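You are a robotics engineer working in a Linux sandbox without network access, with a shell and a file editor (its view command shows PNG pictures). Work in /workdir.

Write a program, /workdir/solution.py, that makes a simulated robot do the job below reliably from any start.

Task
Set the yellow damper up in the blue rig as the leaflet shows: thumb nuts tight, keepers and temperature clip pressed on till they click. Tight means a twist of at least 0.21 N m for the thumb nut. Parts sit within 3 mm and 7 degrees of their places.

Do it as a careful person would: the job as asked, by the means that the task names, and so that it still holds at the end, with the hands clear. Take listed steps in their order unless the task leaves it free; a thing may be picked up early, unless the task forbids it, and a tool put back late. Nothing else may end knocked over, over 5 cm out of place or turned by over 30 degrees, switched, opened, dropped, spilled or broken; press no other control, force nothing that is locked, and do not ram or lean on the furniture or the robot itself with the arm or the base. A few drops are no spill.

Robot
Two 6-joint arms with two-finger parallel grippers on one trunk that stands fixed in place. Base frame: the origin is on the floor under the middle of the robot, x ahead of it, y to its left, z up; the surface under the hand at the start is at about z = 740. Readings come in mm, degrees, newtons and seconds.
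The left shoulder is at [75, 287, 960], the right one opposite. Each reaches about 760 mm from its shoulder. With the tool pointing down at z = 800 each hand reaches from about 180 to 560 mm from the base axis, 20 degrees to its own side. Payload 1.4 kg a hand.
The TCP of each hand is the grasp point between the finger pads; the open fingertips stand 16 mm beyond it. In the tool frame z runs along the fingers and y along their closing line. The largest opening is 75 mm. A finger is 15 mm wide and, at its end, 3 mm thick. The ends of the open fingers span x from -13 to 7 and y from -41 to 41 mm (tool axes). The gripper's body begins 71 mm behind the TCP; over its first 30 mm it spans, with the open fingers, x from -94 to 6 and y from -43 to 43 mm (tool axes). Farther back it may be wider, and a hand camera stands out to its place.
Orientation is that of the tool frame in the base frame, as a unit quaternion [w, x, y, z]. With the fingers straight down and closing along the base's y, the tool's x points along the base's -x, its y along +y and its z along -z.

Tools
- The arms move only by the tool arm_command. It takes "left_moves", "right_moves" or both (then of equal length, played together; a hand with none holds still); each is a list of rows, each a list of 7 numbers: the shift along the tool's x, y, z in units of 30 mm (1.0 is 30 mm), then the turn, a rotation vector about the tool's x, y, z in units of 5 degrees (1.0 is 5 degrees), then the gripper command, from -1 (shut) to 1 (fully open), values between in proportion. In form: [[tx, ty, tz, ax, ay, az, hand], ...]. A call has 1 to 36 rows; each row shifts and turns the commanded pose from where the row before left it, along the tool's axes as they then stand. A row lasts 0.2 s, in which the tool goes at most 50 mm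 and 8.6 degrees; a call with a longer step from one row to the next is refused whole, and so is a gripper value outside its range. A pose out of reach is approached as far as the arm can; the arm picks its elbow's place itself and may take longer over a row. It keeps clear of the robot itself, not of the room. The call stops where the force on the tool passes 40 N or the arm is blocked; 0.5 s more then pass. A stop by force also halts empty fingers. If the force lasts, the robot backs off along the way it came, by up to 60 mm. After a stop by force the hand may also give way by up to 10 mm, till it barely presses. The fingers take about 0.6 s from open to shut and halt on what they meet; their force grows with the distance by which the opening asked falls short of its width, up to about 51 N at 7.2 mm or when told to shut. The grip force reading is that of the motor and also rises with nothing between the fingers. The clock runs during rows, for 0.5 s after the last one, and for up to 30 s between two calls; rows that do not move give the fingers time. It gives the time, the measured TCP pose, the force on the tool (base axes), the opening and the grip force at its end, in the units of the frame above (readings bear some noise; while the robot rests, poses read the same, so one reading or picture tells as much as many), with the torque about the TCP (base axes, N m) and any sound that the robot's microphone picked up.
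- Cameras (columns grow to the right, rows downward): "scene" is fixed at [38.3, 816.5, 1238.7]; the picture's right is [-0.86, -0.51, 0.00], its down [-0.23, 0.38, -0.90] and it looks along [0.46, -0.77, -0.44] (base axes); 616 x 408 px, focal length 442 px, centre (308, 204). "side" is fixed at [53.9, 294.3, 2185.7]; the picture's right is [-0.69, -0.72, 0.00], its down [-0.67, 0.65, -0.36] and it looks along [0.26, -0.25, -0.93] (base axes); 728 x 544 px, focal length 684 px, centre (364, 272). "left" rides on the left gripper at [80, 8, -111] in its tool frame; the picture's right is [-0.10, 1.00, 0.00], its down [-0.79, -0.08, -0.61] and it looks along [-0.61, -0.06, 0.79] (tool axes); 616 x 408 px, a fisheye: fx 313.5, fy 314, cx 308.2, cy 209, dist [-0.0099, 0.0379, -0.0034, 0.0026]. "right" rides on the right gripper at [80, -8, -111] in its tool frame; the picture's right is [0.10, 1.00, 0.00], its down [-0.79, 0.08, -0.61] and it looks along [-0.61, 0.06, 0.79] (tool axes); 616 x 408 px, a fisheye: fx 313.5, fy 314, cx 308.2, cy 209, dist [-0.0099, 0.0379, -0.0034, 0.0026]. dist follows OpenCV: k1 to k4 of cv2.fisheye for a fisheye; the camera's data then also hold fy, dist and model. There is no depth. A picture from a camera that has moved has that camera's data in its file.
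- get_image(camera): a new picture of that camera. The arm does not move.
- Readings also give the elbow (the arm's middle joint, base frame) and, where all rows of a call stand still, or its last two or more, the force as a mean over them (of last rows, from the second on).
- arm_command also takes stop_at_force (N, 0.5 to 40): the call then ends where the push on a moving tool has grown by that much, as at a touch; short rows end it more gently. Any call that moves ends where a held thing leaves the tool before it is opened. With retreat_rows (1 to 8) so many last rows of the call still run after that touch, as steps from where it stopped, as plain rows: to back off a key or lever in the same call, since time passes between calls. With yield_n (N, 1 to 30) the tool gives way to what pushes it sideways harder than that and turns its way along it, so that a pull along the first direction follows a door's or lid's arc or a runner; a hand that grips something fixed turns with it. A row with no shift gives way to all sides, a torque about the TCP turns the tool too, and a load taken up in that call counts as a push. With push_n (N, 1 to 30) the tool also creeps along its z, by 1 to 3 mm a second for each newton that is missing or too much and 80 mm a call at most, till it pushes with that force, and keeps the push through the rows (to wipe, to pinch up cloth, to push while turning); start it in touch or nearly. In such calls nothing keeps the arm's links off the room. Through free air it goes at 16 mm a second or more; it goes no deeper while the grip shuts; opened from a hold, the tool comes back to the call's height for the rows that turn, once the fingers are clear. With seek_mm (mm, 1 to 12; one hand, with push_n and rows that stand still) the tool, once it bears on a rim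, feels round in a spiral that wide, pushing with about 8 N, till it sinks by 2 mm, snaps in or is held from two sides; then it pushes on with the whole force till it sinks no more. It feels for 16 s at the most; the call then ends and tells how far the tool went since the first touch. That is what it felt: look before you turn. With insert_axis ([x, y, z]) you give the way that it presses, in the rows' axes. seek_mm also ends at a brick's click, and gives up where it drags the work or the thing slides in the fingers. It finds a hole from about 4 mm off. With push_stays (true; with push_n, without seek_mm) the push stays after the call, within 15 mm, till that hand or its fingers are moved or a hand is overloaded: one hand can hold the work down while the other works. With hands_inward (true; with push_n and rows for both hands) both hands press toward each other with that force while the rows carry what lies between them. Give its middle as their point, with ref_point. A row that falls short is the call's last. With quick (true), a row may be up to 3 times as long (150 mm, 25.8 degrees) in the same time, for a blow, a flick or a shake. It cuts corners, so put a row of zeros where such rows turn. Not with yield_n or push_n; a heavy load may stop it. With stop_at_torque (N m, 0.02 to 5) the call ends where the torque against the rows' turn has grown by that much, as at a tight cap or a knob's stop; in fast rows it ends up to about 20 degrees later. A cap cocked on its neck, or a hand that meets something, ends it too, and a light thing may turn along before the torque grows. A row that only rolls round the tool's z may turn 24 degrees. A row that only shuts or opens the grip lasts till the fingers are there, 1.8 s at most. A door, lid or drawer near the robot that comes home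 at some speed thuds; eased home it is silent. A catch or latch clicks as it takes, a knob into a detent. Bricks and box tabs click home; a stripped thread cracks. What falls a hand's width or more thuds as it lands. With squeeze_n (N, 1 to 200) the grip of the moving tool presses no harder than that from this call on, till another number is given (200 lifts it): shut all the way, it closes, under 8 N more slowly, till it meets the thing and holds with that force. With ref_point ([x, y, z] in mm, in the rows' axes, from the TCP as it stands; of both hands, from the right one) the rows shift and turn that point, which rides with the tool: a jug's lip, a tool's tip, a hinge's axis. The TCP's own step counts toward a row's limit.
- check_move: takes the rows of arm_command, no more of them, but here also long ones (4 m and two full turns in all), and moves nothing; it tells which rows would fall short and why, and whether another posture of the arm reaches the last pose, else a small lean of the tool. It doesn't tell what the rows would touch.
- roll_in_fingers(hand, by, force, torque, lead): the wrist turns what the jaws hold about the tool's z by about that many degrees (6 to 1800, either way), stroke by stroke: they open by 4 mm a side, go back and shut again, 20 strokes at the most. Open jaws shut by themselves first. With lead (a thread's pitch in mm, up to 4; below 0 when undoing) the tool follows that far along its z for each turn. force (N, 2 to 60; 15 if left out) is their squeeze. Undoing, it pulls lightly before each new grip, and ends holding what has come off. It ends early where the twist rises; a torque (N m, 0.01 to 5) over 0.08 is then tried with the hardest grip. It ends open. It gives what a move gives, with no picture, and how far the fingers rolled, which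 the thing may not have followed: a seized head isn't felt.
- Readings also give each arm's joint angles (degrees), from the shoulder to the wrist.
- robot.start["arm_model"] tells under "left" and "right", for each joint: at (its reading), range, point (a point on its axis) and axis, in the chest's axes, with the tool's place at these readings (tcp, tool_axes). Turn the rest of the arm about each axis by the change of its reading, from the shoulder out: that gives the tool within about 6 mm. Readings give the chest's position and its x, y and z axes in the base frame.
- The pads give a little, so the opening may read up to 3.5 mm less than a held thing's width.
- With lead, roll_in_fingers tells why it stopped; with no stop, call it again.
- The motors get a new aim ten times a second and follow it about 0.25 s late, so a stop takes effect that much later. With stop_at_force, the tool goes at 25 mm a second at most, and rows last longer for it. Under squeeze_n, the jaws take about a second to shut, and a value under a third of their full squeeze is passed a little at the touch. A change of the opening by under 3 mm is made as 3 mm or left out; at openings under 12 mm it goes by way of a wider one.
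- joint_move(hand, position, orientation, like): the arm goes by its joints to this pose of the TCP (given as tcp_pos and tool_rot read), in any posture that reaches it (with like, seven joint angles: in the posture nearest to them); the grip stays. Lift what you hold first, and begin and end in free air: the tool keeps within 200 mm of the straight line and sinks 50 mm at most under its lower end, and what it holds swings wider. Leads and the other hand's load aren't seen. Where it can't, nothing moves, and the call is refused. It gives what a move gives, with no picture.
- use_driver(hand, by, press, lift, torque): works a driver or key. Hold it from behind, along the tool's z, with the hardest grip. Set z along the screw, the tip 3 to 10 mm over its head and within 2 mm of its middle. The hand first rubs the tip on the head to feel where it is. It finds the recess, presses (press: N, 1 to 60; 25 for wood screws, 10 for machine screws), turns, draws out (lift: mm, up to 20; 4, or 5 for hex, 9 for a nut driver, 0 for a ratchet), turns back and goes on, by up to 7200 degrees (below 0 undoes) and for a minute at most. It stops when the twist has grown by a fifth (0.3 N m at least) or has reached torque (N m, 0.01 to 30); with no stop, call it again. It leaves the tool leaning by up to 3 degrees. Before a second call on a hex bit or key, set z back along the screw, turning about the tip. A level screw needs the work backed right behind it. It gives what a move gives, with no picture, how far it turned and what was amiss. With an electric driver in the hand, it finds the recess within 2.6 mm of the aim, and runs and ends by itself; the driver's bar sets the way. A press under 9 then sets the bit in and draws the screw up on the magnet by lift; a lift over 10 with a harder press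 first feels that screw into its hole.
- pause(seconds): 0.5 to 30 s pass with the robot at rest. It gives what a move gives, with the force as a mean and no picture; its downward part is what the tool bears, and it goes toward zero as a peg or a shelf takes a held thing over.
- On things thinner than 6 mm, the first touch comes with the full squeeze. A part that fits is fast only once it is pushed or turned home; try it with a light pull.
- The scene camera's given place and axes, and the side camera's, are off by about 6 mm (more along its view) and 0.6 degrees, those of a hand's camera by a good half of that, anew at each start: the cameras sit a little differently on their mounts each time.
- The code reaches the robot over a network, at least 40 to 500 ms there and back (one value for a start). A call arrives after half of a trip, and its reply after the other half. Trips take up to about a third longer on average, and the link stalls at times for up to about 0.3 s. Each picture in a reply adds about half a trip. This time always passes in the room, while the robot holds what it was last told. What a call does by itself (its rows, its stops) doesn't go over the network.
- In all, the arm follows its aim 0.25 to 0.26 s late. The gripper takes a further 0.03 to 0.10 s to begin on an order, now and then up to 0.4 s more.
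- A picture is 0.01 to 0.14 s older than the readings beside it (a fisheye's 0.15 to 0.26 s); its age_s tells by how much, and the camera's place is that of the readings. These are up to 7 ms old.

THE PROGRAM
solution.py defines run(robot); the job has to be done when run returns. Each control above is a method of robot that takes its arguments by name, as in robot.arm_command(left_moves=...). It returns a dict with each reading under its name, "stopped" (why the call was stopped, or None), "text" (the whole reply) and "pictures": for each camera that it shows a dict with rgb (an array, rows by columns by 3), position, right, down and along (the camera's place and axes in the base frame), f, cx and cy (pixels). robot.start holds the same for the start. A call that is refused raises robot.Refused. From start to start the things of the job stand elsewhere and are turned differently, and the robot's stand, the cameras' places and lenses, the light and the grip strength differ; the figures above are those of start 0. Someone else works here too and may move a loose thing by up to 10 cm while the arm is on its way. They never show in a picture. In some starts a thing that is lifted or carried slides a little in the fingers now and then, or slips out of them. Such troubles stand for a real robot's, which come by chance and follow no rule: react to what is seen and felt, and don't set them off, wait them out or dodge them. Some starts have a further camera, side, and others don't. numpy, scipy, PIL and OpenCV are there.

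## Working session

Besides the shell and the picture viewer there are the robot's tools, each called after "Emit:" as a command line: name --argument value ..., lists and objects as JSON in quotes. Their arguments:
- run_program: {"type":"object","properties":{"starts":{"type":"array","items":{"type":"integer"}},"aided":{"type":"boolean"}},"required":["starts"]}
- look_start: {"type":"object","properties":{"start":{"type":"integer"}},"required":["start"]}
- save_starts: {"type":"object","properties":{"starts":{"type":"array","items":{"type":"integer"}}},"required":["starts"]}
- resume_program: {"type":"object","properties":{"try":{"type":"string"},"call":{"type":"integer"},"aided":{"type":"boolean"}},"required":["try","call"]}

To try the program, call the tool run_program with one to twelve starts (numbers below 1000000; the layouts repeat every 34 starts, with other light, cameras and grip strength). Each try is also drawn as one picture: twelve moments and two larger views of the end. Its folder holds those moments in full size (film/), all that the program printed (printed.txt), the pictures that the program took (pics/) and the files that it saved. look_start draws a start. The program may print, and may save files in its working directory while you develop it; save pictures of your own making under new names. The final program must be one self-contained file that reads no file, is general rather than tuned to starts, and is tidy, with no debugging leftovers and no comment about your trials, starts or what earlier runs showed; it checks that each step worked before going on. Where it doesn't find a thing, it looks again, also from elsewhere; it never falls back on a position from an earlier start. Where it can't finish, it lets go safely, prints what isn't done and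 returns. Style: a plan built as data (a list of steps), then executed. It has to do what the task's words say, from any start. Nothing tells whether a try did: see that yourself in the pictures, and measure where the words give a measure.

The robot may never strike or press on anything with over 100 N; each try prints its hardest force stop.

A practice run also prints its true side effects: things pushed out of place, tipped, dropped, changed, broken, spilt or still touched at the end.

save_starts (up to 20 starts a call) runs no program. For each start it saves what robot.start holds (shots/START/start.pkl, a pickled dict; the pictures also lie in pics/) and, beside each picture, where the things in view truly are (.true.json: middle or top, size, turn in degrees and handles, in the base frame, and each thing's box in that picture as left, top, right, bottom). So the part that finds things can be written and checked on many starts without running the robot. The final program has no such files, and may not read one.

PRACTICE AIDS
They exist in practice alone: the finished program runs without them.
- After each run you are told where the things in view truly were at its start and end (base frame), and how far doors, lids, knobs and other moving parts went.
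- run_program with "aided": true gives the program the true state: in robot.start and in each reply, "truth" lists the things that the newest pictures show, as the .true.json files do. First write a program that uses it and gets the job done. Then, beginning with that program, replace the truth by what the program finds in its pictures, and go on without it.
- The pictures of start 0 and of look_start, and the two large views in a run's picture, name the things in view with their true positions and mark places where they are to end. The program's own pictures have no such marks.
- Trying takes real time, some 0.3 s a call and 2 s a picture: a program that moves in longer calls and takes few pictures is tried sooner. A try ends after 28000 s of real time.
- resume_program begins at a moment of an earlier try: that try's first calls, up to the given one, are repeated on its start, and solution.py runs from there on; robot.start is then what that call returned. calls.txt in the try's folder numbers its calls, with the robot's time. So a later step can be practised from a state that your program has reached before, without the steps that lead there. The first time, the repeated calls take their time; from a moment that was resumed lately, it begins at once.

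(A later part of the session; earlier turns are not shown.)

```bash
cd /workdir; cat src/d_parts.py src/i_plan.py
```

```text
# ---------------------------------------------------------------- the parts (z = 0 at the bottom)

def ring(radius, bore, height, bevel, foot=0.6):
    shape = Shape(1.2).cylinder((0, 0), radius, (foot, height - 0.1), "foot sides")
    return shape.circle((0, 0, height), radius - bevel).circle((0, 0, height), bore)


def block(xs, ys, height, holes, pin_top):
    """A block with dowel holes and an upright pin at the origin."""
    shape = Shape(1.5).box(xs, ys, (0.2, height), "top foot sides")
    for hole in holes:
        shape.circle((*hole, height), 4.2)
    return shape.cylinder((0, 0), 4.9, (height, pin_top - 0.2), "sides").circle((0, 0, pin_top), 3.8)


def bush_shape():
    return ring(14.2, 5.1, 27.2, 0.35, 20).cylinder((0, 0), 10.35, (2, 20), "foot sides").circle((0, 0, 0), 5.1)


def nut_shape():
    return ring(14.8, 5.5, 15.6, 0.4, 6).cylinder((0, 0), 10, (0, 6), "").circle((0, 0, 0), 5.5)


def keeper_shape():
    shape = Shape(1.0).cylinder((0, 0), 7.8, (0.5, 13), "foot sides").cylinder((0, 0), 5.9, (13, 14.7), "top")
    return shape.circle((0, 0, 0), 3.2)


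def damper_shape():
    shape = Shape(1.5)
    for y in (-125, 125):
        shape.cylinder((0, y), 16.8, (8.6, 27.2), "top foot sides").circle((0, y, 28), 11.8)
    shape.spacing = 2.5
    shape.cylinder((0, 18), 18, (-16.7, 104.9), "top foot sides", 1).cylinder((0, 18), 5.3, (-108, -16.7), "sides", 1)
    return shape.circle((0, 54.6, 18), 18, 1).circle((0, 75.7, 18), 18, 1)


def sensor_shape():
    shape = Shape(1.2)
    for y in (-100, 100):
        shape.cylinder((0, y), 7.3, (5, 11.3), "top").circle((0, y, 11.3), 3.9)
    shape.spacing = 2.0
    shape.box((-8, 8), (-23, 85), (1.7, 14.2), "top foot sides").rectangle((-4.7, 4.7), (-0.2, 60.2), 15.9)
    return shape.cylinder((0, 8), 2.5, (-93, -23), "", 1)


def clip_shape():
    shape = Shape(1.5).box((-22.7, 22.7), (-9.6, 9.6), (26.2, 30.5), "top foot sides")
    for xs in ((-22.7, -19), (19, 22.7)):
        shape.box(xs, (-9.6, 9.6), (0.5, 26.2), "foot sides")
    shape.box((-11.8, 11.8), (-9.6, 9.6), (31, 46), "sides").rectangle((-11.6, 11.6), (-8.2, 8.2), 47.5)
    return shape.circle((-5, 0, 48.3), 1.9).circle((5, 0, 48.3), 1.9)


def stand_shape():
    shape = Shape(2.0).box((-25, 25), (-55, 55), (0.5, 6), "top")
    for y in (-30, 30):
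        shape.cylinder((0, y), 8, (6, 19), "").cylinder((0, y), 3.5, (19, 26), "")
    return shape


def leaflet_shape():
    """The leaflet, which leans back from its foot at x = 0."""
    shape, lean = Shape(4.0), 0.554
    for z in range(0, 280, 20):
        shape.box((lean * z, lean * z + 40), (-210, 210), (z, z + 20), "")
    return shape.path([(100 * lean, -210, 100), (0, -210, 2), (0, 210, 2), (100 * lean, 210, 100)])


def holds(points, axes, width, cost=0.0):
    """Ways to pinch a part: where the fingers' ends meet it, and along which axis. Later points cost more."""
    return [(np.array(point, float), axis, width, cost + 0.25 * rank) for rank, point in enumerate(points) for axis in axes]


def round_holds(ys, z, rises, width, cost=0.0):
    """Ways to pinch a round bar that lies along y at a height z, also with the hand rolled about it."""
    return [hold for roll in range(-24, 25, 8) for hold in holds(
        [(0, y, z) + rise * turn(Y, roll) @ Z for y in ys for rise in rises],
        [turn(Y, roll) @ axis for axis in ACROSS], width, cost + abs(roll) / 8)]


def up(x, y, heights):
    return [(x, y, z) for z in heights]


def toppled(height, lying, lean=90):
    """The poses of a round part upside down and on its side. lying: the height of its origin there."""
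    return frame(height * Z, turn(X, 180)), frame((0, height / 2, lying), turn(X, lean))


ACROSS, LENGTHWISE = (X, -X), (Y, -Y)
ALL_ROUND = [turn(Z, yaw) @ X for yaw in range(0, 360, 15)]
UPRIGHT = frame()
ROUND = 24


@dataclass(eq=False)
class Kind:
    name: str
    shape: Shape
    colours: tuple             # its colours, as the pictures are sorted into them
    level: float               # the height at which its outline is sought
    symmetry: int = 1          # how many times it repeats in a turn about its z
    holds: list = field(default_factory=list)
    rests: tuple = (UPRIGHT,)  # the poses in which it can lie on the table
    lookalikes: tuple = ()     # the moves about its middle after which its outline is about the same
    plainly: float = 0.35      # the share of its edges that pictures confirm at the least
    weight: float = 0.0        # N, where it matters
    eyes: tuple = ((0, 0, 0),)  # where it goes on pins, if they are far apart
    tumbles: tuple = ()        # further poses in which it can lie after a fall
    rescues: list = field(default_factory=list)  # further holds by which to stand it up again

    def period(self, rest):
        """After how many degrees about the upright it lies the same again."""
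        return 360 / self.symmetry if abs(rest[2, 2]) > 0.9 else 360


LEAFLET = Kind("leaflet", leaflet_shape(), ("grey", "teal", "blue"), 2,
               lookalikes=[flat(0, y, 0) for y in (-50, -25, 25, 50)])
STAND = Kind("washer stand", stand_shape(), ("grey",), 2, 2)
LOAD_CELL = Kind("load cell", block((-18, 18), (-18, 80), 20, [(0, 41), (0, 67)], 71), ("grey", "purple"), 18, 1,
                 holds([(0, y, 14) for y in (32, 42, 22)], ACROSS, 36) + holds(up(0, 0, (36, 46)), ALL_ROUND, 9.6, 2),
                 lookalikes=[flat(0, 0, 0, 180)], weight=2.3)
CROSSHEAD = Kind("crosshead", block((-28, 28), (-42, 17), 20, [(-17, -28), (17, -28)], 71), ("red",), 9, 1,
                 holds([(0, y, 14) for y in (-12, -4)], ACROSS, 56) + holds([(0, -12.5, 14)], LENGTHWISE, 59)
                 + holds(up(0, 0, (36, 46)), ALL_ROUND, 9.6, 1),
                 lookalikes=[flat(0, 0, 0, yaw) for yaw in (90, 180, 270)], weight=1.9)
SPACER = Kind("spacer", ring(14.65, 5.1, 12, 0.6), ("teal",), 8, ROUND, holds(up(0, 0, (9.5, 11, 12.5, 14)), [X], 29))
DAMPER = Kind("damper", damper_shape(), ("yellow", "green", "grey"), 18, 1,
              round_holds((25, 35, 45, 55), 18, (-3, 1), 36), weight=6.3, eyes=((0, 125, 0), (0, -125, 0)))
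BUSH = Kind("bush", bush_shape(), ("red",), 18, ROUND, holds(up(0, 0, (24, 26, 28, 30)), [X], 29),
            tumbles=toppled(27.2, 9.7, 78), rescues=holds(up(0, 0, (6, 2)), [X], 21))
WASHER = Kind("washer", ring(15.7, 5.6, 3.1, 0), ("grey",), 2, ROUND, holds(up(0, 0, (3, 4.5, 6)), [X], 32), plainly=0.17)
NUT = Kind("thumb nut", nut_shape(), ("yellow",), 8, ROUND, holds(up(0, 0, (10, 11.5, 13, 14.5)), [X], 30), plainly=0.3,
           tumbles=toppled(15.6, 14.8), rescues=holds(up(0, 0, (5, 3.5)), [X], 30))
SENSOR = Kind("sensor", sensor_shape(), ("purple", "grey"), 8, 1,
              holds([(0, y, z) for y in (20, 5, 35, 50) for z in (10, 13)], ACROSS, 16)
              + round_holds((-42, -52), 8, (2.5, 4.5), 5, 10), eyes=((0, 100, 0), (0, -100, 0)))
KEEPER = Kind("keeper", keeper_shape(), ("grey",), 8, ROUND, holds(up(0, 0, (9.5, 11, 12.5, 14)), [X], 16),
              tumbles=toppled(14.7, 7.8), rescues=holds([(0, y, z) for z in (2, 12.5) for y in (-4.5, 4.5)], [X], 16))
CLIP = Kind("temperature clip", clip_shape(), ("green",), 8, 2,
            holds([(0, y, z) for z in (41, 44) for y in (0, 4)], ACROSS, 24) + holds(up(0, 0, (38, 41)), [Y], 20, 5)
            + holds([(0, y, 24) for y in (2, 4.5)], ACROSS, 45.4, 1) + holds([(0, y, 36.6) for y in (2, 4.5)], (Z, -Z), 21.5, 2),
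            (frame((0, 25, 9.8), turn(X, 90)), UPRIGHT))
SADDLE = Kind("saddle", block((-46, 46), (-13, 13), 11.7, [(-34, 0), (34, 0)], 45), ("grey",), 8, 2,
              holds(up(0, 0, (9.5, 11, 12.5)), [Y], 26) + holds(up(0, 0, (25, 30)), ALL_ROUND[:12], 9.6, 1))
WEIGHT = Kind("weight", ring(24.8, 5.4, 13.2, 0), ("grey",), 8, ROUND, holds(up(0, 0, (9.5, 11, 12.5, 14)), [X], 50),
              weight=1.7)


@dataclass(eq=False)
class Thing:
    kind: Kind
    pose: np.ndarray
    handled: bool = False

    @property
    def body(self):
        return self.kind.shape, self.pose

    @property
    def eyes(self):
        return apply(self.pose, self.kind.eyes)

    @property
    def middle(self):
        return apply(self.pose, self.kind.shape.middle)

    @property
    def tumbled(self):
        return bool(self.kind.tumbles and tilt_of(self.pose) > 45)

    @property
    def rests(self):
        return self.kind.rests + self.kind.tumbles * self.tumbled

    @property
    def spin(self):
        """The degrees about the upright that move its ends by 1 mm; 0 if no turn changes it."""
        return 60 / self.kind.shape.reach * (self.kind.period(self.pose) > 360 / ROUND)

    def distance(self, points):
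        return self.kind.shape.distance(apply(inverse(self.pose), points))

    def overlaps(self, other):
        return other.distance(apply(self.pose, self.kind.shape.points)).min() < -2 or self.apart(other.pose) < 12

    def apart(self, pose):
        """How far its middle is from where it would be at that pose."""
        return norm(self.middle - apply(pose, self.kind.shape.middle))


# ---------------------------------------------------------------- planning grasps and routes

FINGER_END = np.array([-1.0, 0.0, 9.5])  # the middle of the fingers' ends
GAP = 5.0                                # between an open finger and its part
FIELD = np.array([[-420, 420], [-760, 760]])
REGRASP_COST = 12.0


class Terrain:
    """How high things stand over each square millimetre of the table."""

    def __init__(self, bodies):
        self.heights = np.zeros(np.ptp(FIELD, axis=1), np.float32)
        for shape, pose in bodies:
            points = apply(pose, skin_of(shape, 2.5 if shape in (LEAFLET.shape, PEDESTAL) else 0.9))
            np.maximum.at(self.heights, self.index(points), points[:, 2])
        self.grown = {}

    def index(self, points):
        return tuple(np.clip(points[..., axis] - low + 0.5, 0, high - low - 1).astype(np.int32)
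                     for axis, (low, high) in enumerate(FIELD))

    def within(self, radius):
        """The greatest height within a radius of each cell."""
        if radius not in self.grown:
            span = np.arange(-int(radius), int(radius) + 1)
            disc = np.hypot(span, span[:, None]) <= radius if radius < 15 else np.ones((len(span),) * 2)
            self.grown[radius] = cv2.dilate(self.heights, disc.astype(np.uint8))
        return self.grown[radius]

    def headroom(self, points, radius):
        """How far sets of points (..., n, 3) are above everything within a radius."""
        return (points[..., 2] - self.within(radius)[self.index(points)]).min(-1)

    def free_spots(self, room, count):
        """Places spread over the near part of the table that have that much room about them."""
        spots = cells([(-240, 60), (-440, 441)], 0.0, 20).reshape(-1, 3)
        rooms = cv2.distanceTransform((self.heights < 1).astype(np.uint8), cv2.DIST_L2, 5)[self.index(spots)]
        merits, chosen = np.where(rooms > room, np.minimum(rooms, room + 30) - np.abs(spots[:, 1]) / 8, -np.inf), []
        while len(chosen) < count and np.isfinite(merits.max()):
            chosen.append(spots[merits.argmax()])
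            merits[norm(spots - chosen[-1]) < 75] = -np.inf
        return chosen


def arm_room(hand, joints, terrain):
    """How far the wrist and forearm stay from everything on the table."""
    elbow, cuff, wrist = np.moveaxis(apply(hand.base, skeleton(hand.side, joints + hand.offsets)[1][..., 2:5, :]), -2, 0)
    spine = np.stack([wrist, cuff, 0.7 * cuff + 0.3 * elbow, 0.4 * cuff + 0.6 * elbow], -2)
    return terrain.headroom(spine, 50) - 50


def finger_points(widths, gap=GAP):
    """Points (..., n, 3) that bound the fingers between shut on these widths and open."""
    half = np.asarray(widths)[..., None, None] / 2 * Y
    finger = np.concatenate([INNER_FACE + half, OUTER_FACE + half + gap * Y], -2)
    return np.concatenate([finger, finger * (1, -1, 1)], -2)


def carried(poses, points):
    return points @ np.swapaxes(poses[..., :3, :3], -1, -2) + poses[..., None, :3, 3]


class Grasps:
    def __init__(self, kind, poses, widths, costs):
        copies = np.array([flat(0, 0, 0, yaw) for yaw in np.arange(0, 360, 360 / kind.symmetry)])
        self.poses = copies[:, None] @ np.array(poses)  # of the tool in the part's frame: (copies, grasps, 4, 4)
        self.widths, self.costs = np.array(widths), np.array(costs)


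@functools.cache
def grasps_of(kind, tumbled):
    poses, widths, costs = [], [], []
    for (point, axis, width, cost), swing in itertools.product(kind.holds + kind.rescues * tumbled, np.arange(0, 360, 5)):
        along = turn(axis, swing) @ np.cross(axis, np.cross(axis, Y if abs(axis[2]) > 0.9 else Z))
        along /= norm(along)
        pose = frame(point, np.c_[np.cross(axis, along), axis, along]) @ frame(-FINGER_END)
        if tumbled or min(rest[2, :3] @ along for rest in kind.rests) < -0.35:
            hand = np.vstack([finger_points(width + 2 * GAP, 0), HOUSING])
            if kind.shape.distance(apply(pose, hand)).min() > 3:
                poses.append(pose), widths.append(width), costs.append(cost)
    return Grasps(kind, poses, widths, costs)


def grasp_costs(hand, grasps, pose, terrain, lift=15, push=0):
    """What each grasp costs on a part at a pose: infinite where the hand can't get there and lift it.
    push: the newtons with which the part has to be pressed down."""
    tools = pose @ grasps.poses
    costs = np.full(tools.shape[:2], np.inf)
    chosen = np.nonzero((tools[..., 2, 2] < -0.36) & (np.abs(tools[..., 2, 1]) < 0.45))
    tools = tools[chosen]
    joints = hand.joints_for(tools)
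    room = np.minimum(slack(joints), slack(hand.joints_for(tools + (frame(lift * Z) - frame()))) + 3)
    room = np.minimum(room, trunk_gap(forward(hand.side, joints)) / 2 - 1)
    keep = room > 3
    keep[keep] = (terrain.headroom(carried(tools[keep], HOUSING), 6) > 3) & (arm_room(hand, joints[keep], terrain) > 5)
    tools, joints, room, chosen = tools[keep], joints[keep], room[keep], tuple(index[keep] for index in chosen)
    fingers = carried(tools.astype(np.float32), finger_points(grasps.widths[chosen[1]]).astype(np.float32))
    pitch = np.degrees(np.arcsin(tools[:, 2, 0]))
    cost = 40 / (room - 1) + ((pitch + 12) / 25) ** 2 + (joints[:, 5] / 100) ** 2 + np.maximum(12.5 - joints[:, 2] / 4, 0) ** 2
    origins = np.linalg.inv(grasps.poses[chosen])[:, :3, 3]
    cost += 2 * (push * np.abs(leads_to_press(hand.side, joints + hand.offsets, origins)).max(-1) / MOST_LEAD) ** 3
    housings = carried(tools, HOUSING)
    cost += 20 * (terrain.headroom(housings, 11) < 3) + 3 * (terrain.headroom(housings, 18) < 8)
    for radius, penalty in ((0, np.inf), (1.5, 6), (3, 3), (5, 1.5), (8, 0.5)):
        cost += np.where(terrain.headroom(fingers, radius) > 1.2, 0, penalty)
    costs[chosen] = cost
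    return costs


def strokes(costs):
    """For the costs (..., copies, grasps) on a nut: the cost and the degrees of the best clockwise stroke from each."""
    worst = np.maximum.accumulate([np.roll(costs, count, -2) for count in range(9)])[1:]
    totals = np.moveaxis(worst, 0, -1) + 24 / np.arange(1, 9)
    return totals.min(-1) - 3, (totals.argmin(-1) + 1) * 360 / ROUND


@dataclass
class Transfer:
    hand: Hand
    grasp: np.ndarray   # the tool's pose in the part's frame
    width: float
    target: np.ndarray  # the part's pose when it is let go
    final: bool
    stroke: float       # how far the hand can turn it there
    cost: float


def resting_places(thing, terrain, spots):
    """Poses in which a thing can be set down on the table, at these spots or at free ones."""
    skin = skin_of(thing.kind.shape, 4.0)
    spots = [spot * (1, 1, 0) for spot in spots] + terrain.free_spots(min(thing.kind.shape.reach, 25) + 10, 8)
    for spot, rest in itertools.product(spots, thing.rests):
        for yaw in np.arange(0, thing.kind.period(rest), 15):
            pose = flat(*spot, yaw) @ rest
            points = apply(pose, skin)
            if terrain.within(8)[terrain.index(points)].max() < 1 and points[:, 0].min() > TOP[0, 0] + 15:
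                yield pose


def goal_costs(hand, grasps, step, terrain):
    """What each grasp costs where the step ends, and how far it can turn the part there."""
    costs = grasp_costs(hand, grasps, shifted(step.goal, step.drop * Z), terrain,
                        step.entry - step.seat[2] - step.drop + 8, 30 * (step.finish == "click"))
    return strokes(costs) if step.finish == "screw" else (costs, np.zeros_like(costs))


def spins(thing):
    """The poses that are all the same for a thing, but offer different grasps."""
    return [thing.pose @ flat(0, 0, 0, yaw) for yaw in ((0, 5, 10) if thing.spin == 0 else (0,))]


def plan_transfer(hands, thing, step, terrain, shunned=(), aside=False):
    """The first move of the cheapest way to bring a thing to its goal, by way of the table if need be.
    shunned: (hand, tool pose) of grasps that have failed. aside: it has to go to a free place first."""
    grasps = grasps_of(thing.kind, thing.tumbled)

    def costs_at(pose):
        return np.array([grasp_costs(hand, grasps, pose, terrain) for hand in hands])

    thing.pose = min(spins(thing), key=lambda pose: (costs_at(pose) + grasps.costs).min())
    start = costs_at(thing.pose)
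    for hand, tool in shunned:
        alike = np.einsum("sgij,ij->sg", (thing.pose @ grasps.poses)[..., :3, :3], tool[:3, :3]) > 2.9
        start[hands.index(hand)] += 4 * alike
    last_costs, stroke_angles = np.swapaxes([goal_costs(hand, grasps, step, terrain) for hand in hands], 0, 1)
    targets, ends, onward = [step.goal], [last_costs], np.zeros(1)
    if aside or (start.min(1) + last_costs.min(1) + grasps.costs).min() > REGRASP_COST + 6 and not step.carries(thing):
        targets += resting_places(thing, terrain, [] if aside else [thing.pose[:3, 3]])
        ends += map(costs_at, targets[1:])
        best = np.array([end.min(1) for end in ends])
        onward = np.r_[0, np.full(len(targets) - 1, np.inf)]
        for _ in range(3):
            by_grasp = (best + onward[:, None, None]).min(0) + grasps.costs
            onward[1:] = REGRASP_COST + (best[1:] + by_grasp).min((1, 2), initial=np.inf)
    onward[0] = np.inf if aside else 0
    totals = np.array([end.min(1) for end in ends]) + onward[:, None, None] + start.min(1) + grasps.costs
    target, hand, grasp = np.unravel_index(totals.argmin(), totals.shape)
    if not np.isfinite(totals.min()):
        return None
    copies = [costs[hand, :, grasp].argmin() for costs in (start, ends[target])]
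    first, last = grasps.poses[copies, grasp]
    return Transfer(hands[hand], first, grasps.widths[grasp], targets[target] @ last @ inverse(first), target == 0,
                    stroke_angles[hand, copies[1], grasp], totals.min())


def pick_cost(hands, thing, terrain):
    """What the easiest grasp on a thing costs."""
    grasps = grasps_of(thing.kind, thing.tumbled)
    return min((grasp_costs(hand, grasps, pose, terrain) + grasps.costs).min() for hand in hands for pose in spins(thing))


def approach(thing, transfer):
    """The line along which a hand backs off from a grasp, and how far it has to go to clear the thing."""
    tool = thing.pose @ transfer.grasp
    line = (Z - tool[:3, 2]) / norm(Z - tool[:3, 2])
    fingers = apply(tool, finger_points(transfer.width + 2 * GAP, 0))
    return line, max([14] + [far + 2 for far in range(12, 70, 2) if thing.distance(fingers + far * line).min() < 6])


def route(hand, end, points, terrain):
    """Joint angles that take the hand from where it is to a pose, lifting points (tool frame) over everything."""
    blend = np.r_[np.zeros(4), np.linspace(0, 1, 25), np.ones(4)]
    start, goal = hand.joints_for(hand.pose), hand.joints_for(end)
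    poses = hand.pose_at(start + blend[:, None] * (goal - start))
    ramps = np.clip(np.minimum(np.arange(len(blend)), np.arange(len(blend))[::-1]) / 4, 0, 1)
    for _ in range(3):
        poses[:, 0, 3] += ramps * np.maximum(14 - trunk_gap(forward(hand.side, hand.joints_for(poses))), 0)
    rooms = np.minimum(terrain.headroom(carried(poses, points), 22), arm_room(hand, hand.joints_for(poses), terrain))
    lifts = np.maximum(18 - rooms, 0)
    poses[:, 2, 3] += ramps * np.max(lifts - 400 * np.abs(blend - blend[:, None]), 1)
    path = np.clip(hand.joints_for(hand.within_reach(poses)), LOWEST + 3, HIGHEST - 3)
    return paced(hand.side, [hand.joints, *path[1:-1], goal])


def viewpoints(hand, point, terrain, distance=170.0):
    """Tool poses from which the hand's camera has a point in the clear part of its picture."""
    sight = hand.mount[:3, :3] @ turn(X, 17) @ Z
    tools = np.array([frame(point, pointing(heading(hand.side, apply(inverse(hand.base), point)) + yaw, pitch))
                      for yaw in range(-105, 106, 15) for pitch in range(-30, 51, 10)])
    tools = tools @ frame(-hand.mount[:3, 3] - distance * sight)
    joints = hand.joints_for(tools)
    clear = terrain.headroom(carried(tools, np.vstack([finger_points(FULL_OPENING, 0), HOUSING])), 22) > 12
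    clear &= (arm_room(hand, joints, terrain) > 15) & (joints[:, 2] > BENT + 6)
    eyes = (tools @ hand.mount)[:, :3, 3]
    lines = point + np.linspace(0.25, 1, 40)[:, None] * (eyes[:, None] - point)
    return tools[clear & (terrain.headroom(lines, 3) > 0) & (slack(joints) > 5) & (trunk_gap(forward(hand.side, joints)) > 12)]
```

```bash
cd /workdir; cat src/h_find.py src/j_steps.py src/k_bench.py src/m_run.py
```

```text
# ---------------------------------------------------------------- finding things on the table

# Redness and yellowness of each colour, and their spreads, with the wood scaled to WOOD.
WOOD = np.array([200, 170, 135], np.float32)
COLOURS = {"wood": (0.18, 0.29, 0.07, 0.075), "grey": (-0.01, -0.07, 0.08, 0.10),
           "teal": (-0.40, -0.32, 0.13, 0.13), "red": (0.78, 0.52, 0.2, 0.2),
           "yellow": (0.18, 0.62, 0.10, 0.16), "purple": (0.17, -0.55, 0.12, 0.15),
           "green": (-0.55, 0.18, 0.22, 0.2), "blue": (-0.45, -0.95, 0.2, 0.22)}
TOP = np.array([[-285.0, 260.0], [-580.0, 580.0]])  # the part of the table where things can be
BEHIND_LEAFLET = Shape().box((0, 300), (-212, 212), (0, 30))
CELL = 2.0


def cells(area, z, cell=CELL):
    return np.stack(np.meshgrid(np.arange(*area[0], cell), np.arange(*area[1], cell), z, indexing="ij"), -1)[:, :, 0]


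def wood_colour(views):
    points = cells(TOP - ((0, 120), (0, 0)), 0.0, 20).reshape(-1, 3)
    points = points[RIG.distance(points) > 20]
    near = [points[view.sees(points) & (norm(points - view.pose[:3, 3]) < 450)] for view in views]
    return np.median(np.vstack([sample(view.rgb, view.project(own)[None])[0]
                                for view, own in zip(views, near) if len(own)]), 0).astype(np.float32)


def sort_colours(view):
    """For each pixel the index of its colour."""
    if view.labels is None:
        red, green, blue = cv2.split(cv2.GaussianBlur(view.rgb, (0, 0), 0.7) * (WOOD / view.hand.wood))
        light = (red + green + blue) / 3 + 4
        redness, yellowness = (red - green) / light, ((red + green) / 2 - blue) / light
        view.labels = np.argmin([((redness - r) / dr) ** 2 + ((yellowness - y) / dy) ** 2 + np.float32(2 * np.log(dr * dy))
                                 for r, y, dr, dy in COLOURS.values()], 0).astype(np.uint8)
    return view.labels


def colour_share(views, thing, others):
    """How much of a thing has its own colours in the views."""
    labels = []
    for view in views:
        points = view.unhidden(apply(thing.pose, skin_of(thing.kind.shape, 2.0)), others)
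        if len(points):
            labels.extend(sample(sort_colours(view), view.project(points)[None], cv2.INTER_NEAREST)[0])
    return np.isin(labels, [list(COLOURS).index(colour) for colour in thing.kind.colours]).sum() / max(len(labels), 1)


class ColourMap:
    """The share of each colour that the views show at the cells of one level over the table or the rig's plate."""

    def __init__(self, views, area, floor, level):
        self.points, self.floor = cells(area, floor + level), floor
        votes = np.zeros((len(COLOURS),) + self.points.shape[:2], np.float32)
        rows, columns = np.indices(votes.shape[1:])
        for view in views:
            pixels, toward = view.project(self.points), view.pose[:3, 3] - self.points
            weight = (300 ** 2 * toward[..., 2] / norm(toward) ** 3) ** 2 * sample(view.free, pixels, cv2.INTER_NEAREST)
            weight *= np.where(sample(view.rgb, pixels).max(-1) > 245, 0.1, 1)  # glare has no colour
            votes[sample(sort_colours(view), pixels, cv2.INTER_NEAREST), rows, columns] += weight
        self.shares = dict(zip(COLOURS, votes / (votes.sum(0) + 1e-3)))
        self.open = np.float32((RIG.distance(cells(area, floor - 1.0)) < 0) | (floor == 0))

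    def blank(self, shape, pose, margin):
        """Rules out the cells on and about a body that is known."""
        near = norm(self.points[..., :2] - pose[:2, 3]) < shape.reach + margin
        local = apply(inverse(pose), self.points[near])
        gaps = np.min([shape.distance(local + (self.floor + z - self.points[0, 0, 2]) * pose[2, :3]) for z in (2, 10, 18)], 0)
        self.open[near] *= gaps > margin

    def matches(self, kind, rest, count):
        """The likeliest poses of a kind, as (score, pose), the best first."""
        share = sum(self.shares[colour] for colour in kind.colours) * self.open
        corners = apply(rest, kind.shape.points)[:, :2]
        centred = shifted(rest, np.r_[-(corners.min(0) + corners.max(0)) / 2, self.floor])
        half = CELL * np.ceil(norm(np.ptp(corners, axis=0)) / 2 / CELL + 5)
        gaps = kind.shape.distance(apply(inverse(centred), cells([(-half, half + 1)] * 2, self.points[0, 0, 2])))
        core, halo = gaps < 0, (gaps > 2) & (gaps < 9)
        template = (core / core.sum() - halo / halo.sum()).astype(np.float32)
        period = kind.period(rest)
        yaws = np.linspace(0, period, int(period / min(15, 500 / half)), endpoint=False)
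        scores = np.array([cv2.filter2D(share, -1, cv2.warpAffine(
            template, cv2.getRotationMatrix2D((half / CELL,) * 2, yaw, 1), template.shape),
            borderType=cv2.BORDER_REPLICATE) for yaw in yaws])
        found = []
        while len(found) < count and scores.max() > 0.25:
            index, row, column = np.unravel_index(scores.argmax(), scores.shape)
            found.append((scores.max(), flat(*self.points[row, column, :2], 0, yaws[index]) @ centred))
            alike = np.abs(wrap(yaws - yaws[index], period)) < 45
            scores[alike, max(row - 8, 0):row + 9, max(column - 8, 0):column + 9] = 0
        return found


def closest_views(views, thing, count=4):
    points = apply(thing.pose, thing.kind.shape.points[::4])
    merits = [view.sees(points).mean() / np.mean(norm(points - view.pose[:3, 3])) for view in views]
    return [views[index] for index in np.argsort(merits)[::-1][:count] if merits[index] > 0]


def settle(views, thing, others=(), reaches=(8, 4, 2, 2), spread=6.0):
    """Fits a thing that lies on a level top to the views; returns the fit."""
    fit = fit_edges(views, [thing.body], thing.pose[:3, 3], spread * np.array([1, 1, 0, 0, 0, thing.spin]), others, reaches)
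    thing.pose = nudged(thing.pose, fit.step)
    return fit


def settle_any_way_round(views, thing, others):
    """Fits a thing in each of the poses in which its outline is about the same; returns the best support."""
    points = thing.kind.shape.points
    middle, best = frame((points.min(0) + points.max(0)) / 2), (0.0, thing.pose)
    for move in (frame(), *thing.kind.lookalikes):
        turned = Thing(thing.kind, thing.pose @ middle @ move @ inverse(middle))
        settle(views, turned, others, (12, 6))
        best = max(best, (settle(views, turned, others, spread=3).support, turned.pose), key=lambda pair: pair[0])
    support, thing.pose = best
    return support


def find_things(views, wanted, known, area, fallen=False):
    """Finds things of the wanted kinds (one entry for each thing) that lie on the table beside the known bodies.
    fallen: they may have tumbled over, or lie on the rig's plate."""
    floors = (0.0, PLATE_TOP)[:1 + fallen]
    maps = {key: ColourMap(views, area, *key) for key in itertools.product(floors, {kind.level for kind in wanted})}
    found, missing = [], list(wanted)

    def rule_out(shape, pose):
        for colour_map in maps.values():
            colour_map.blank(BEHIND_LEAFLET if shape is LEAFLET.shape else shape, pose, 0 if shape is RIG else 3)

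    others = list(known)
    for body in others:
        rule_out(*body)
    for least_support in (0.45, 0.38, 0.3):
        for kind in list(dict.fromkeys(missing)):
            candidates = []
            for floor, rest in itertools.product(floors, kind.rests + kind.tumbles * fallen):
                for score, pose in maps[floor, kind.level].matches(kind, rest, missing.count(kind) + 4):
                    thing = Thing(kind, pose)
                    support = settle_any_way_round(closest_views(views, thing), thing, others)
                    if fallen and support > 0.3: note("candidate", kind.name, thing.middle, tilt_of(thing.pose), yaw_of(thing.pose), float(score), support)
                    if support > least_support and score > 0.35:
                        candidates.append((support * np.sqrt(score), thing))
            for _, thing in sorted(candidates, key=lambda candidate: -candidate[0]):
                if kind in missing and not any(thing.overlaps(other) for other in found):
                    found.append(thing), missing.remove(kind), others.append(thing.body)
                    rule_out(*thing.body)
    return found


# ---------------------------------------------------------------- the plan

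@dataclass(frozen=True, eq=False)
class Step:
    label: str
    kind: Kind
    seat: tuple        # where the part's origin ends on the rig
    entry: float       # the origin's height at which the part meets its pins
    bases: tuple = ()  # the parts that carry it, if the rig itself doesn't
    drop: float = 0.0  # how far over its seat it may be let go
    finish: str = "rest"  # or "click", or "screw"
    play: float = 3.0  # how far off its pins' middles it may lie
    stride: float = 2.0  # how far apart the places are at which its pins are felt for

    @property
    def goal(self):
        return flat(*self.seat)

    def carries(self, thing, depth=-1):
        """Whether a thing is on this step's pins, by that depth at the least."""
        if thing.kind is not self.kind or tilt_of(thing.pose) > 12:
            return False
        off = thing.eyes - apply(self.goal, self.kind.eyes)
        return norm(off[:, :2]).max() < 8 and -4 < off[:, 2].min() and off[:, 2].max() < self.entry - self.seat[2] - depth


PINS = ((LOAD_CELL, (0, 147)), (CROSSHEAD, (0, -103)))
STUDS = (("left", (-66, 92)), ("right", (-66, -108)))
STEPS = [
    Step("load cell on its pad", LOAD_CELL, (0, 147, 20), 42, stride=1.3),
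    Step("crosshead on the carriage", CROSSHEAD, (0, -103, 20), 42, stride=1.3),
    *(Step(f"spacer on the {base.name} pin", SPACER, (*pin, 40), 91, (base,), 2) for base, pin in PINS),
    Step("damper on both pins", DAMPER, (0, 22, 44), 83, (LOAD_CELL, CROSSHEAD), play=6.5),
    *(Step(f"bush in the eye on the {base.name} pin", BUSH, (*pin, 52.8), 91, (base,), 6) for base, pin in PINS),
    *(Step(f"washer on the {base.name} pin", WASHER, (*pin, 80), 91, (base,), 3) for base, pin in PINS),
    *(Step(f"thumb nut tight on the {base.name} pin", NUT, (*pin, 83), 91, (base,), 0, "screw") for base, pin in PINS),
    Step("sensor on its studs", SENSOR, (-66, -8, 30), 45.5, stride=1.3),
    *(Step(f"keeper on the {name} stud", KEEPER, (*stud, 42), 50.5, (), 0, "click", stride=1.2) for name, stud in STUDS),
    Step("temperature clip on the green band", CLIP, (0, 87, 54), 72, (DAMPER,), 0, "click", stride=1.3),
    Step("saddle on its posts", SADDLE, (0, 27, 80), 101.5, stride=1.3),
    Step("first weight on the saddle", WEIGHT, (0, 27, 92), 125, (SADDLE,)),
    Step("second weight on the saddle", WEIGHT, (0, 27, 106), 125, (SADDLE,)),
]
TO_FIND = [LEAFLET, DAMPER, STAND, SENSOR, SADDLE, LOAD_CELL, CROSSHEAD, WEIGHT, WEIGHT, CLIP,
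           NUT, NUT, SPACER, SPACER, BUSH, BUSH, KEEPER, KEEPER, WASHER, WASHER]


def step_for(kind):
    return next(step for step in STEPS if step.kind is kind)


# ---------------------------------------------------------------- the bench: what is where, and how to get there

def note(*words):
    pass


def surest_fit(views, thing, about, near, wide, others=()):
    """Fits a thing to views within the near spread, unless a fit from farther off is clearly better.
    The spreads are covariances of the six-part step."""
    best = fit_edges(views, [thing.body], about, near, others, (6, 3, 2))
    variances, axes = np.linalg.eigh(wide[:3, :3])
    tries = [(np.zeros(3), wide, (14, 8, 4, 2, 2))]
    tries += [(way * np.sqrt(variances[axis]) * axes[:, axis], 4 * near, (6, 3, 2)) for axis in (1, 2) for way in (-0.9, 0.9)]
    bar = best.support + 0.08
    for shift, spread, reaches in tries:
        fit = fit_edges(views, [(thing.kind.shape, shifted(thing.pose, shift))], about + shift, spread, others, reaches)
        fit.step[:3] += shift
        if fit.support > bar:
            best, bar = fit, fit.support
    return best


class Bench:
    def __init__(self, robot):
        self.hands = [Hand(robot, name) for name in SIDES]
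        self.loose, self.placed = [], []
        self.working = None
        self.chance = np.random.default_rng(0)

    def bodies(self, *without):
        return [(RIG, frame())] + [thing.body for thing in self.loose + self.placed if thing not in without]

    def terrain(self, *without, extra=()):
        return Terrain([*self.bodies(*without), *extra, (PEDESTAL, self.hands[0].base)])

    def survey(self):
        """Looks all over the table, calibrates the arms on the rig, and finds the parts."""
        views = []
        for hand in self.hands:
            hand.fix_aim()
            hand.swing(lookout(hand.side, *PARKING))
        for hand in self.hands:
            for place in LOOKOUTS:
                hand.swing(lookout(hand.side, *place), 1)
                views.append(hand.look())
            hand.swing(lookout(hand.side, *PARKING))
        calibrate(self.hands, views)
        for hand in self.hands:
            hand.wood = wood_colour([view for view in views if view.hand is hand])
        self.take_stock(views, TOP)
        if self.missing():
            self.search(TOP)
        return views

    def take_stock(self, views, area):
        """Brings up to date what lies in an area that the views show."""
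        for thing in list(self.loose):
            inside = np.all((area[:, 0] < thing.pose[:2, 3]) & (thing.pose[:2, 3] < area[:, 1]))
            if inside and thing.kind is not LEAFLET:
                seen = Thing(thing.kind, thing.pose)
                fit = settle(closest_views(views, seen), seen, self.bodies(thing), (4, 2, 2), 1.5)
                if fit.count > 20 and fit.support < 0.8 * thing.kind.plainly:
                    self.loose.remove(thing)
        self.loose += find_things(views, [kind for kind in self.missing() if kind is not WASHER], self.bodies(), area)
        for stand, y in itertools.product([thing for thing in self.loose if thing.kind is STAND], (-30, 30)):
            washer = Thing(WASHER, stand.pose @ flat(0, y, 19))
            if WASHER in self.missing() and all(thing.apart(washer.pose) > 10 for thing in self.loose if thing.kind is WASHER):
                fit = settle(closest_views(views, washer), washer, self.bodies(stand), (4, 2, 2), 1)
                note("washer", fit.support, fit.count, fit.step)
                self.loose += [washer] * (fit.support > WASHER.plainly)
        self.loose += find_things(views, [kind for kind in self.missing() if kind is WASHER], self.bodies(), area)
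        note("missing", [kind.name for kind in self.missing()])

    def missing(self):
        kinds = list(TO_FIND)
        for thing in self.loose + self.placed:
            kinds.remove(thing.kind)
        return kinds

    def search(self, area, kind=None, dropped=False):
        """Looks over an area from new places and takes stock of it, or seeks a kind of part that was dropped there."""
        area, views = np.clip(area, TOP[:, :1], TOP[:, 1:]), []
        counts = np.maximum(np.ptp(area, axis=1) // 170, 2).astype(int)
        xs, ys = (np.linspace(*span, 2 * count + 1)[1::2] for span, count in zip(area, counts))
        for column, y in enumerate(ys):
            for x in xs[::(-1) ** column]:
                point = np.array([x, y, 10]) + (20, 20, 0) * self.chance.uniform(-1, 1, 3)
                views += self.inspect(self.nearest_hand(point), point, distance=230)
        if views and not dropped:
            self.take_stock(views, area)
        if views and kind in self.missing():
            self.loose += self.find_fallen(views, kind, area)

    def find_fallen(self, views, kind, area):
        """Looks closely at what may be a fallen part. Returns it in a list, if it is one."""
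        for guess in find_things(views, [kind] * 3, self.bodies(), area, True):
            near = guess.middle[:2, None] + np.array([-30, 30]) * kind.shape.reach / 15
            views = self.inspect(self.nearest_hand(guess.middle), guess.middle, 3, 140 + kind.shape.reach)
            note("closer", guess.middle, tilt_of(guess.pose), views)
            views = [self.set_right(view) for view in views]
            for thing in find_things(views, [kind], self.bodies(), near, True) if views else ():
                note("found", thing.middle, tilt_of(thing.pose), colour_share(views, thing, self.bodies()))
                if colour_share(views, thing, self.bodies()) > 0.4:
                    return [thing]
        return []

    def nearest_hand(self, point):
        return min(self.hands, key=lambda hand: norm(apply(hand.base, shoulder(hand.side)) - point) - 40 * (hand is self.working))

    def travel(self, hand, pose, grip=None):
        """Goes over everything to a pose, with what the hand holds."""
        if self.working is not hand:
            self.park()
        self.working = hand
        points = [finger_points(hand.opening, 0), HOUSING]
        if grip:
            points.append(apply(grip.held, skin_of(grip.thing.kind.shape, 8.0)))
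        hand.fix_aim(anew=True)
        path = route(hand, pose, np.vstack(points), self.terrain(grip and grip.thing))
        hand.follow(path, 1, lead=hand.leads_to_bear(path, grip.thing.kind.weight, grip.middle) if grip else 0)
        if np.abs(hand.joints - path[-1]).max() > 8:
            hand.lose_aim()
            raise Setback("the arm didn't get where it was sent")

    def park(self):
        """Takes the working hand out of the way."""
        if self.working:
            self.travel(self.working, self.working.pose_at(lookout(self.working.side, *PARKING)))
            self.working = None

    def inspect(self, hand, point, count=1, distance=170.0):
        """Views of a point from above, from different sides."""
        views, terrain = [], self.terrain()
        tools = np.vstack([viewpoints(hand, point, terrain, distance * farther) for farther in (1, 1.2, 1.45)])
        sights = (tools @ hand.mount)[:, :3, 3] - point
        costs = 25 * norm(sights) / distance + norm(hand.joints_for(tools) - hand.joints) / 60 + self.chance.random(len(tools))
        sights /= norm(sights)[:, None]
        costs -= 12 * sights[:, 2]
        for _ in range(count if len(tools) else 0):
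            best = costs.argmin()
            self.travel(hand, tools[best])
            views.append(hand.look())
            costs += 60 * np.maximum(sights @ sights[best] - 0.85, 0)
        return views

    def sight_rig(self, view):
        """How the rig is seen to be shifted from where the arm's readings have it."""
        eye = view.pose[:3, 3]
        fit = fit_edges([view], [(RIG, frame())], eye, (0.8, 0.8, 0.8, 0.25, 0.25, 0.25), self.bodies()[1:], (5, 3, 2))
        note("rig", view, [(RIG, nudged(frame(), fit.step, eye))], fit)
        return nudged(frame(), fit.step, eye)

    def set_right(self, view):
        """Corrects a view's pose by the rig that it shows."""
        view.pose = inverse(self.sight_rig(view)) @ view.pose
        return view


def run(robot):
    fitter, to_do = Fitter(robot), list(STEPS)
    try:
        fitter.survey()
        while to_do and fitter.carry_out(to_do[0]):
            print("done:", to_do.pop(0).label)
    except (Setback, robot.Refused) as trouble:
        print("gave up:", trouble)
    fitter.stand_down((to_do or STEPS)[0])
    for step in to_do:
        print("NOT done:", step.label)
```

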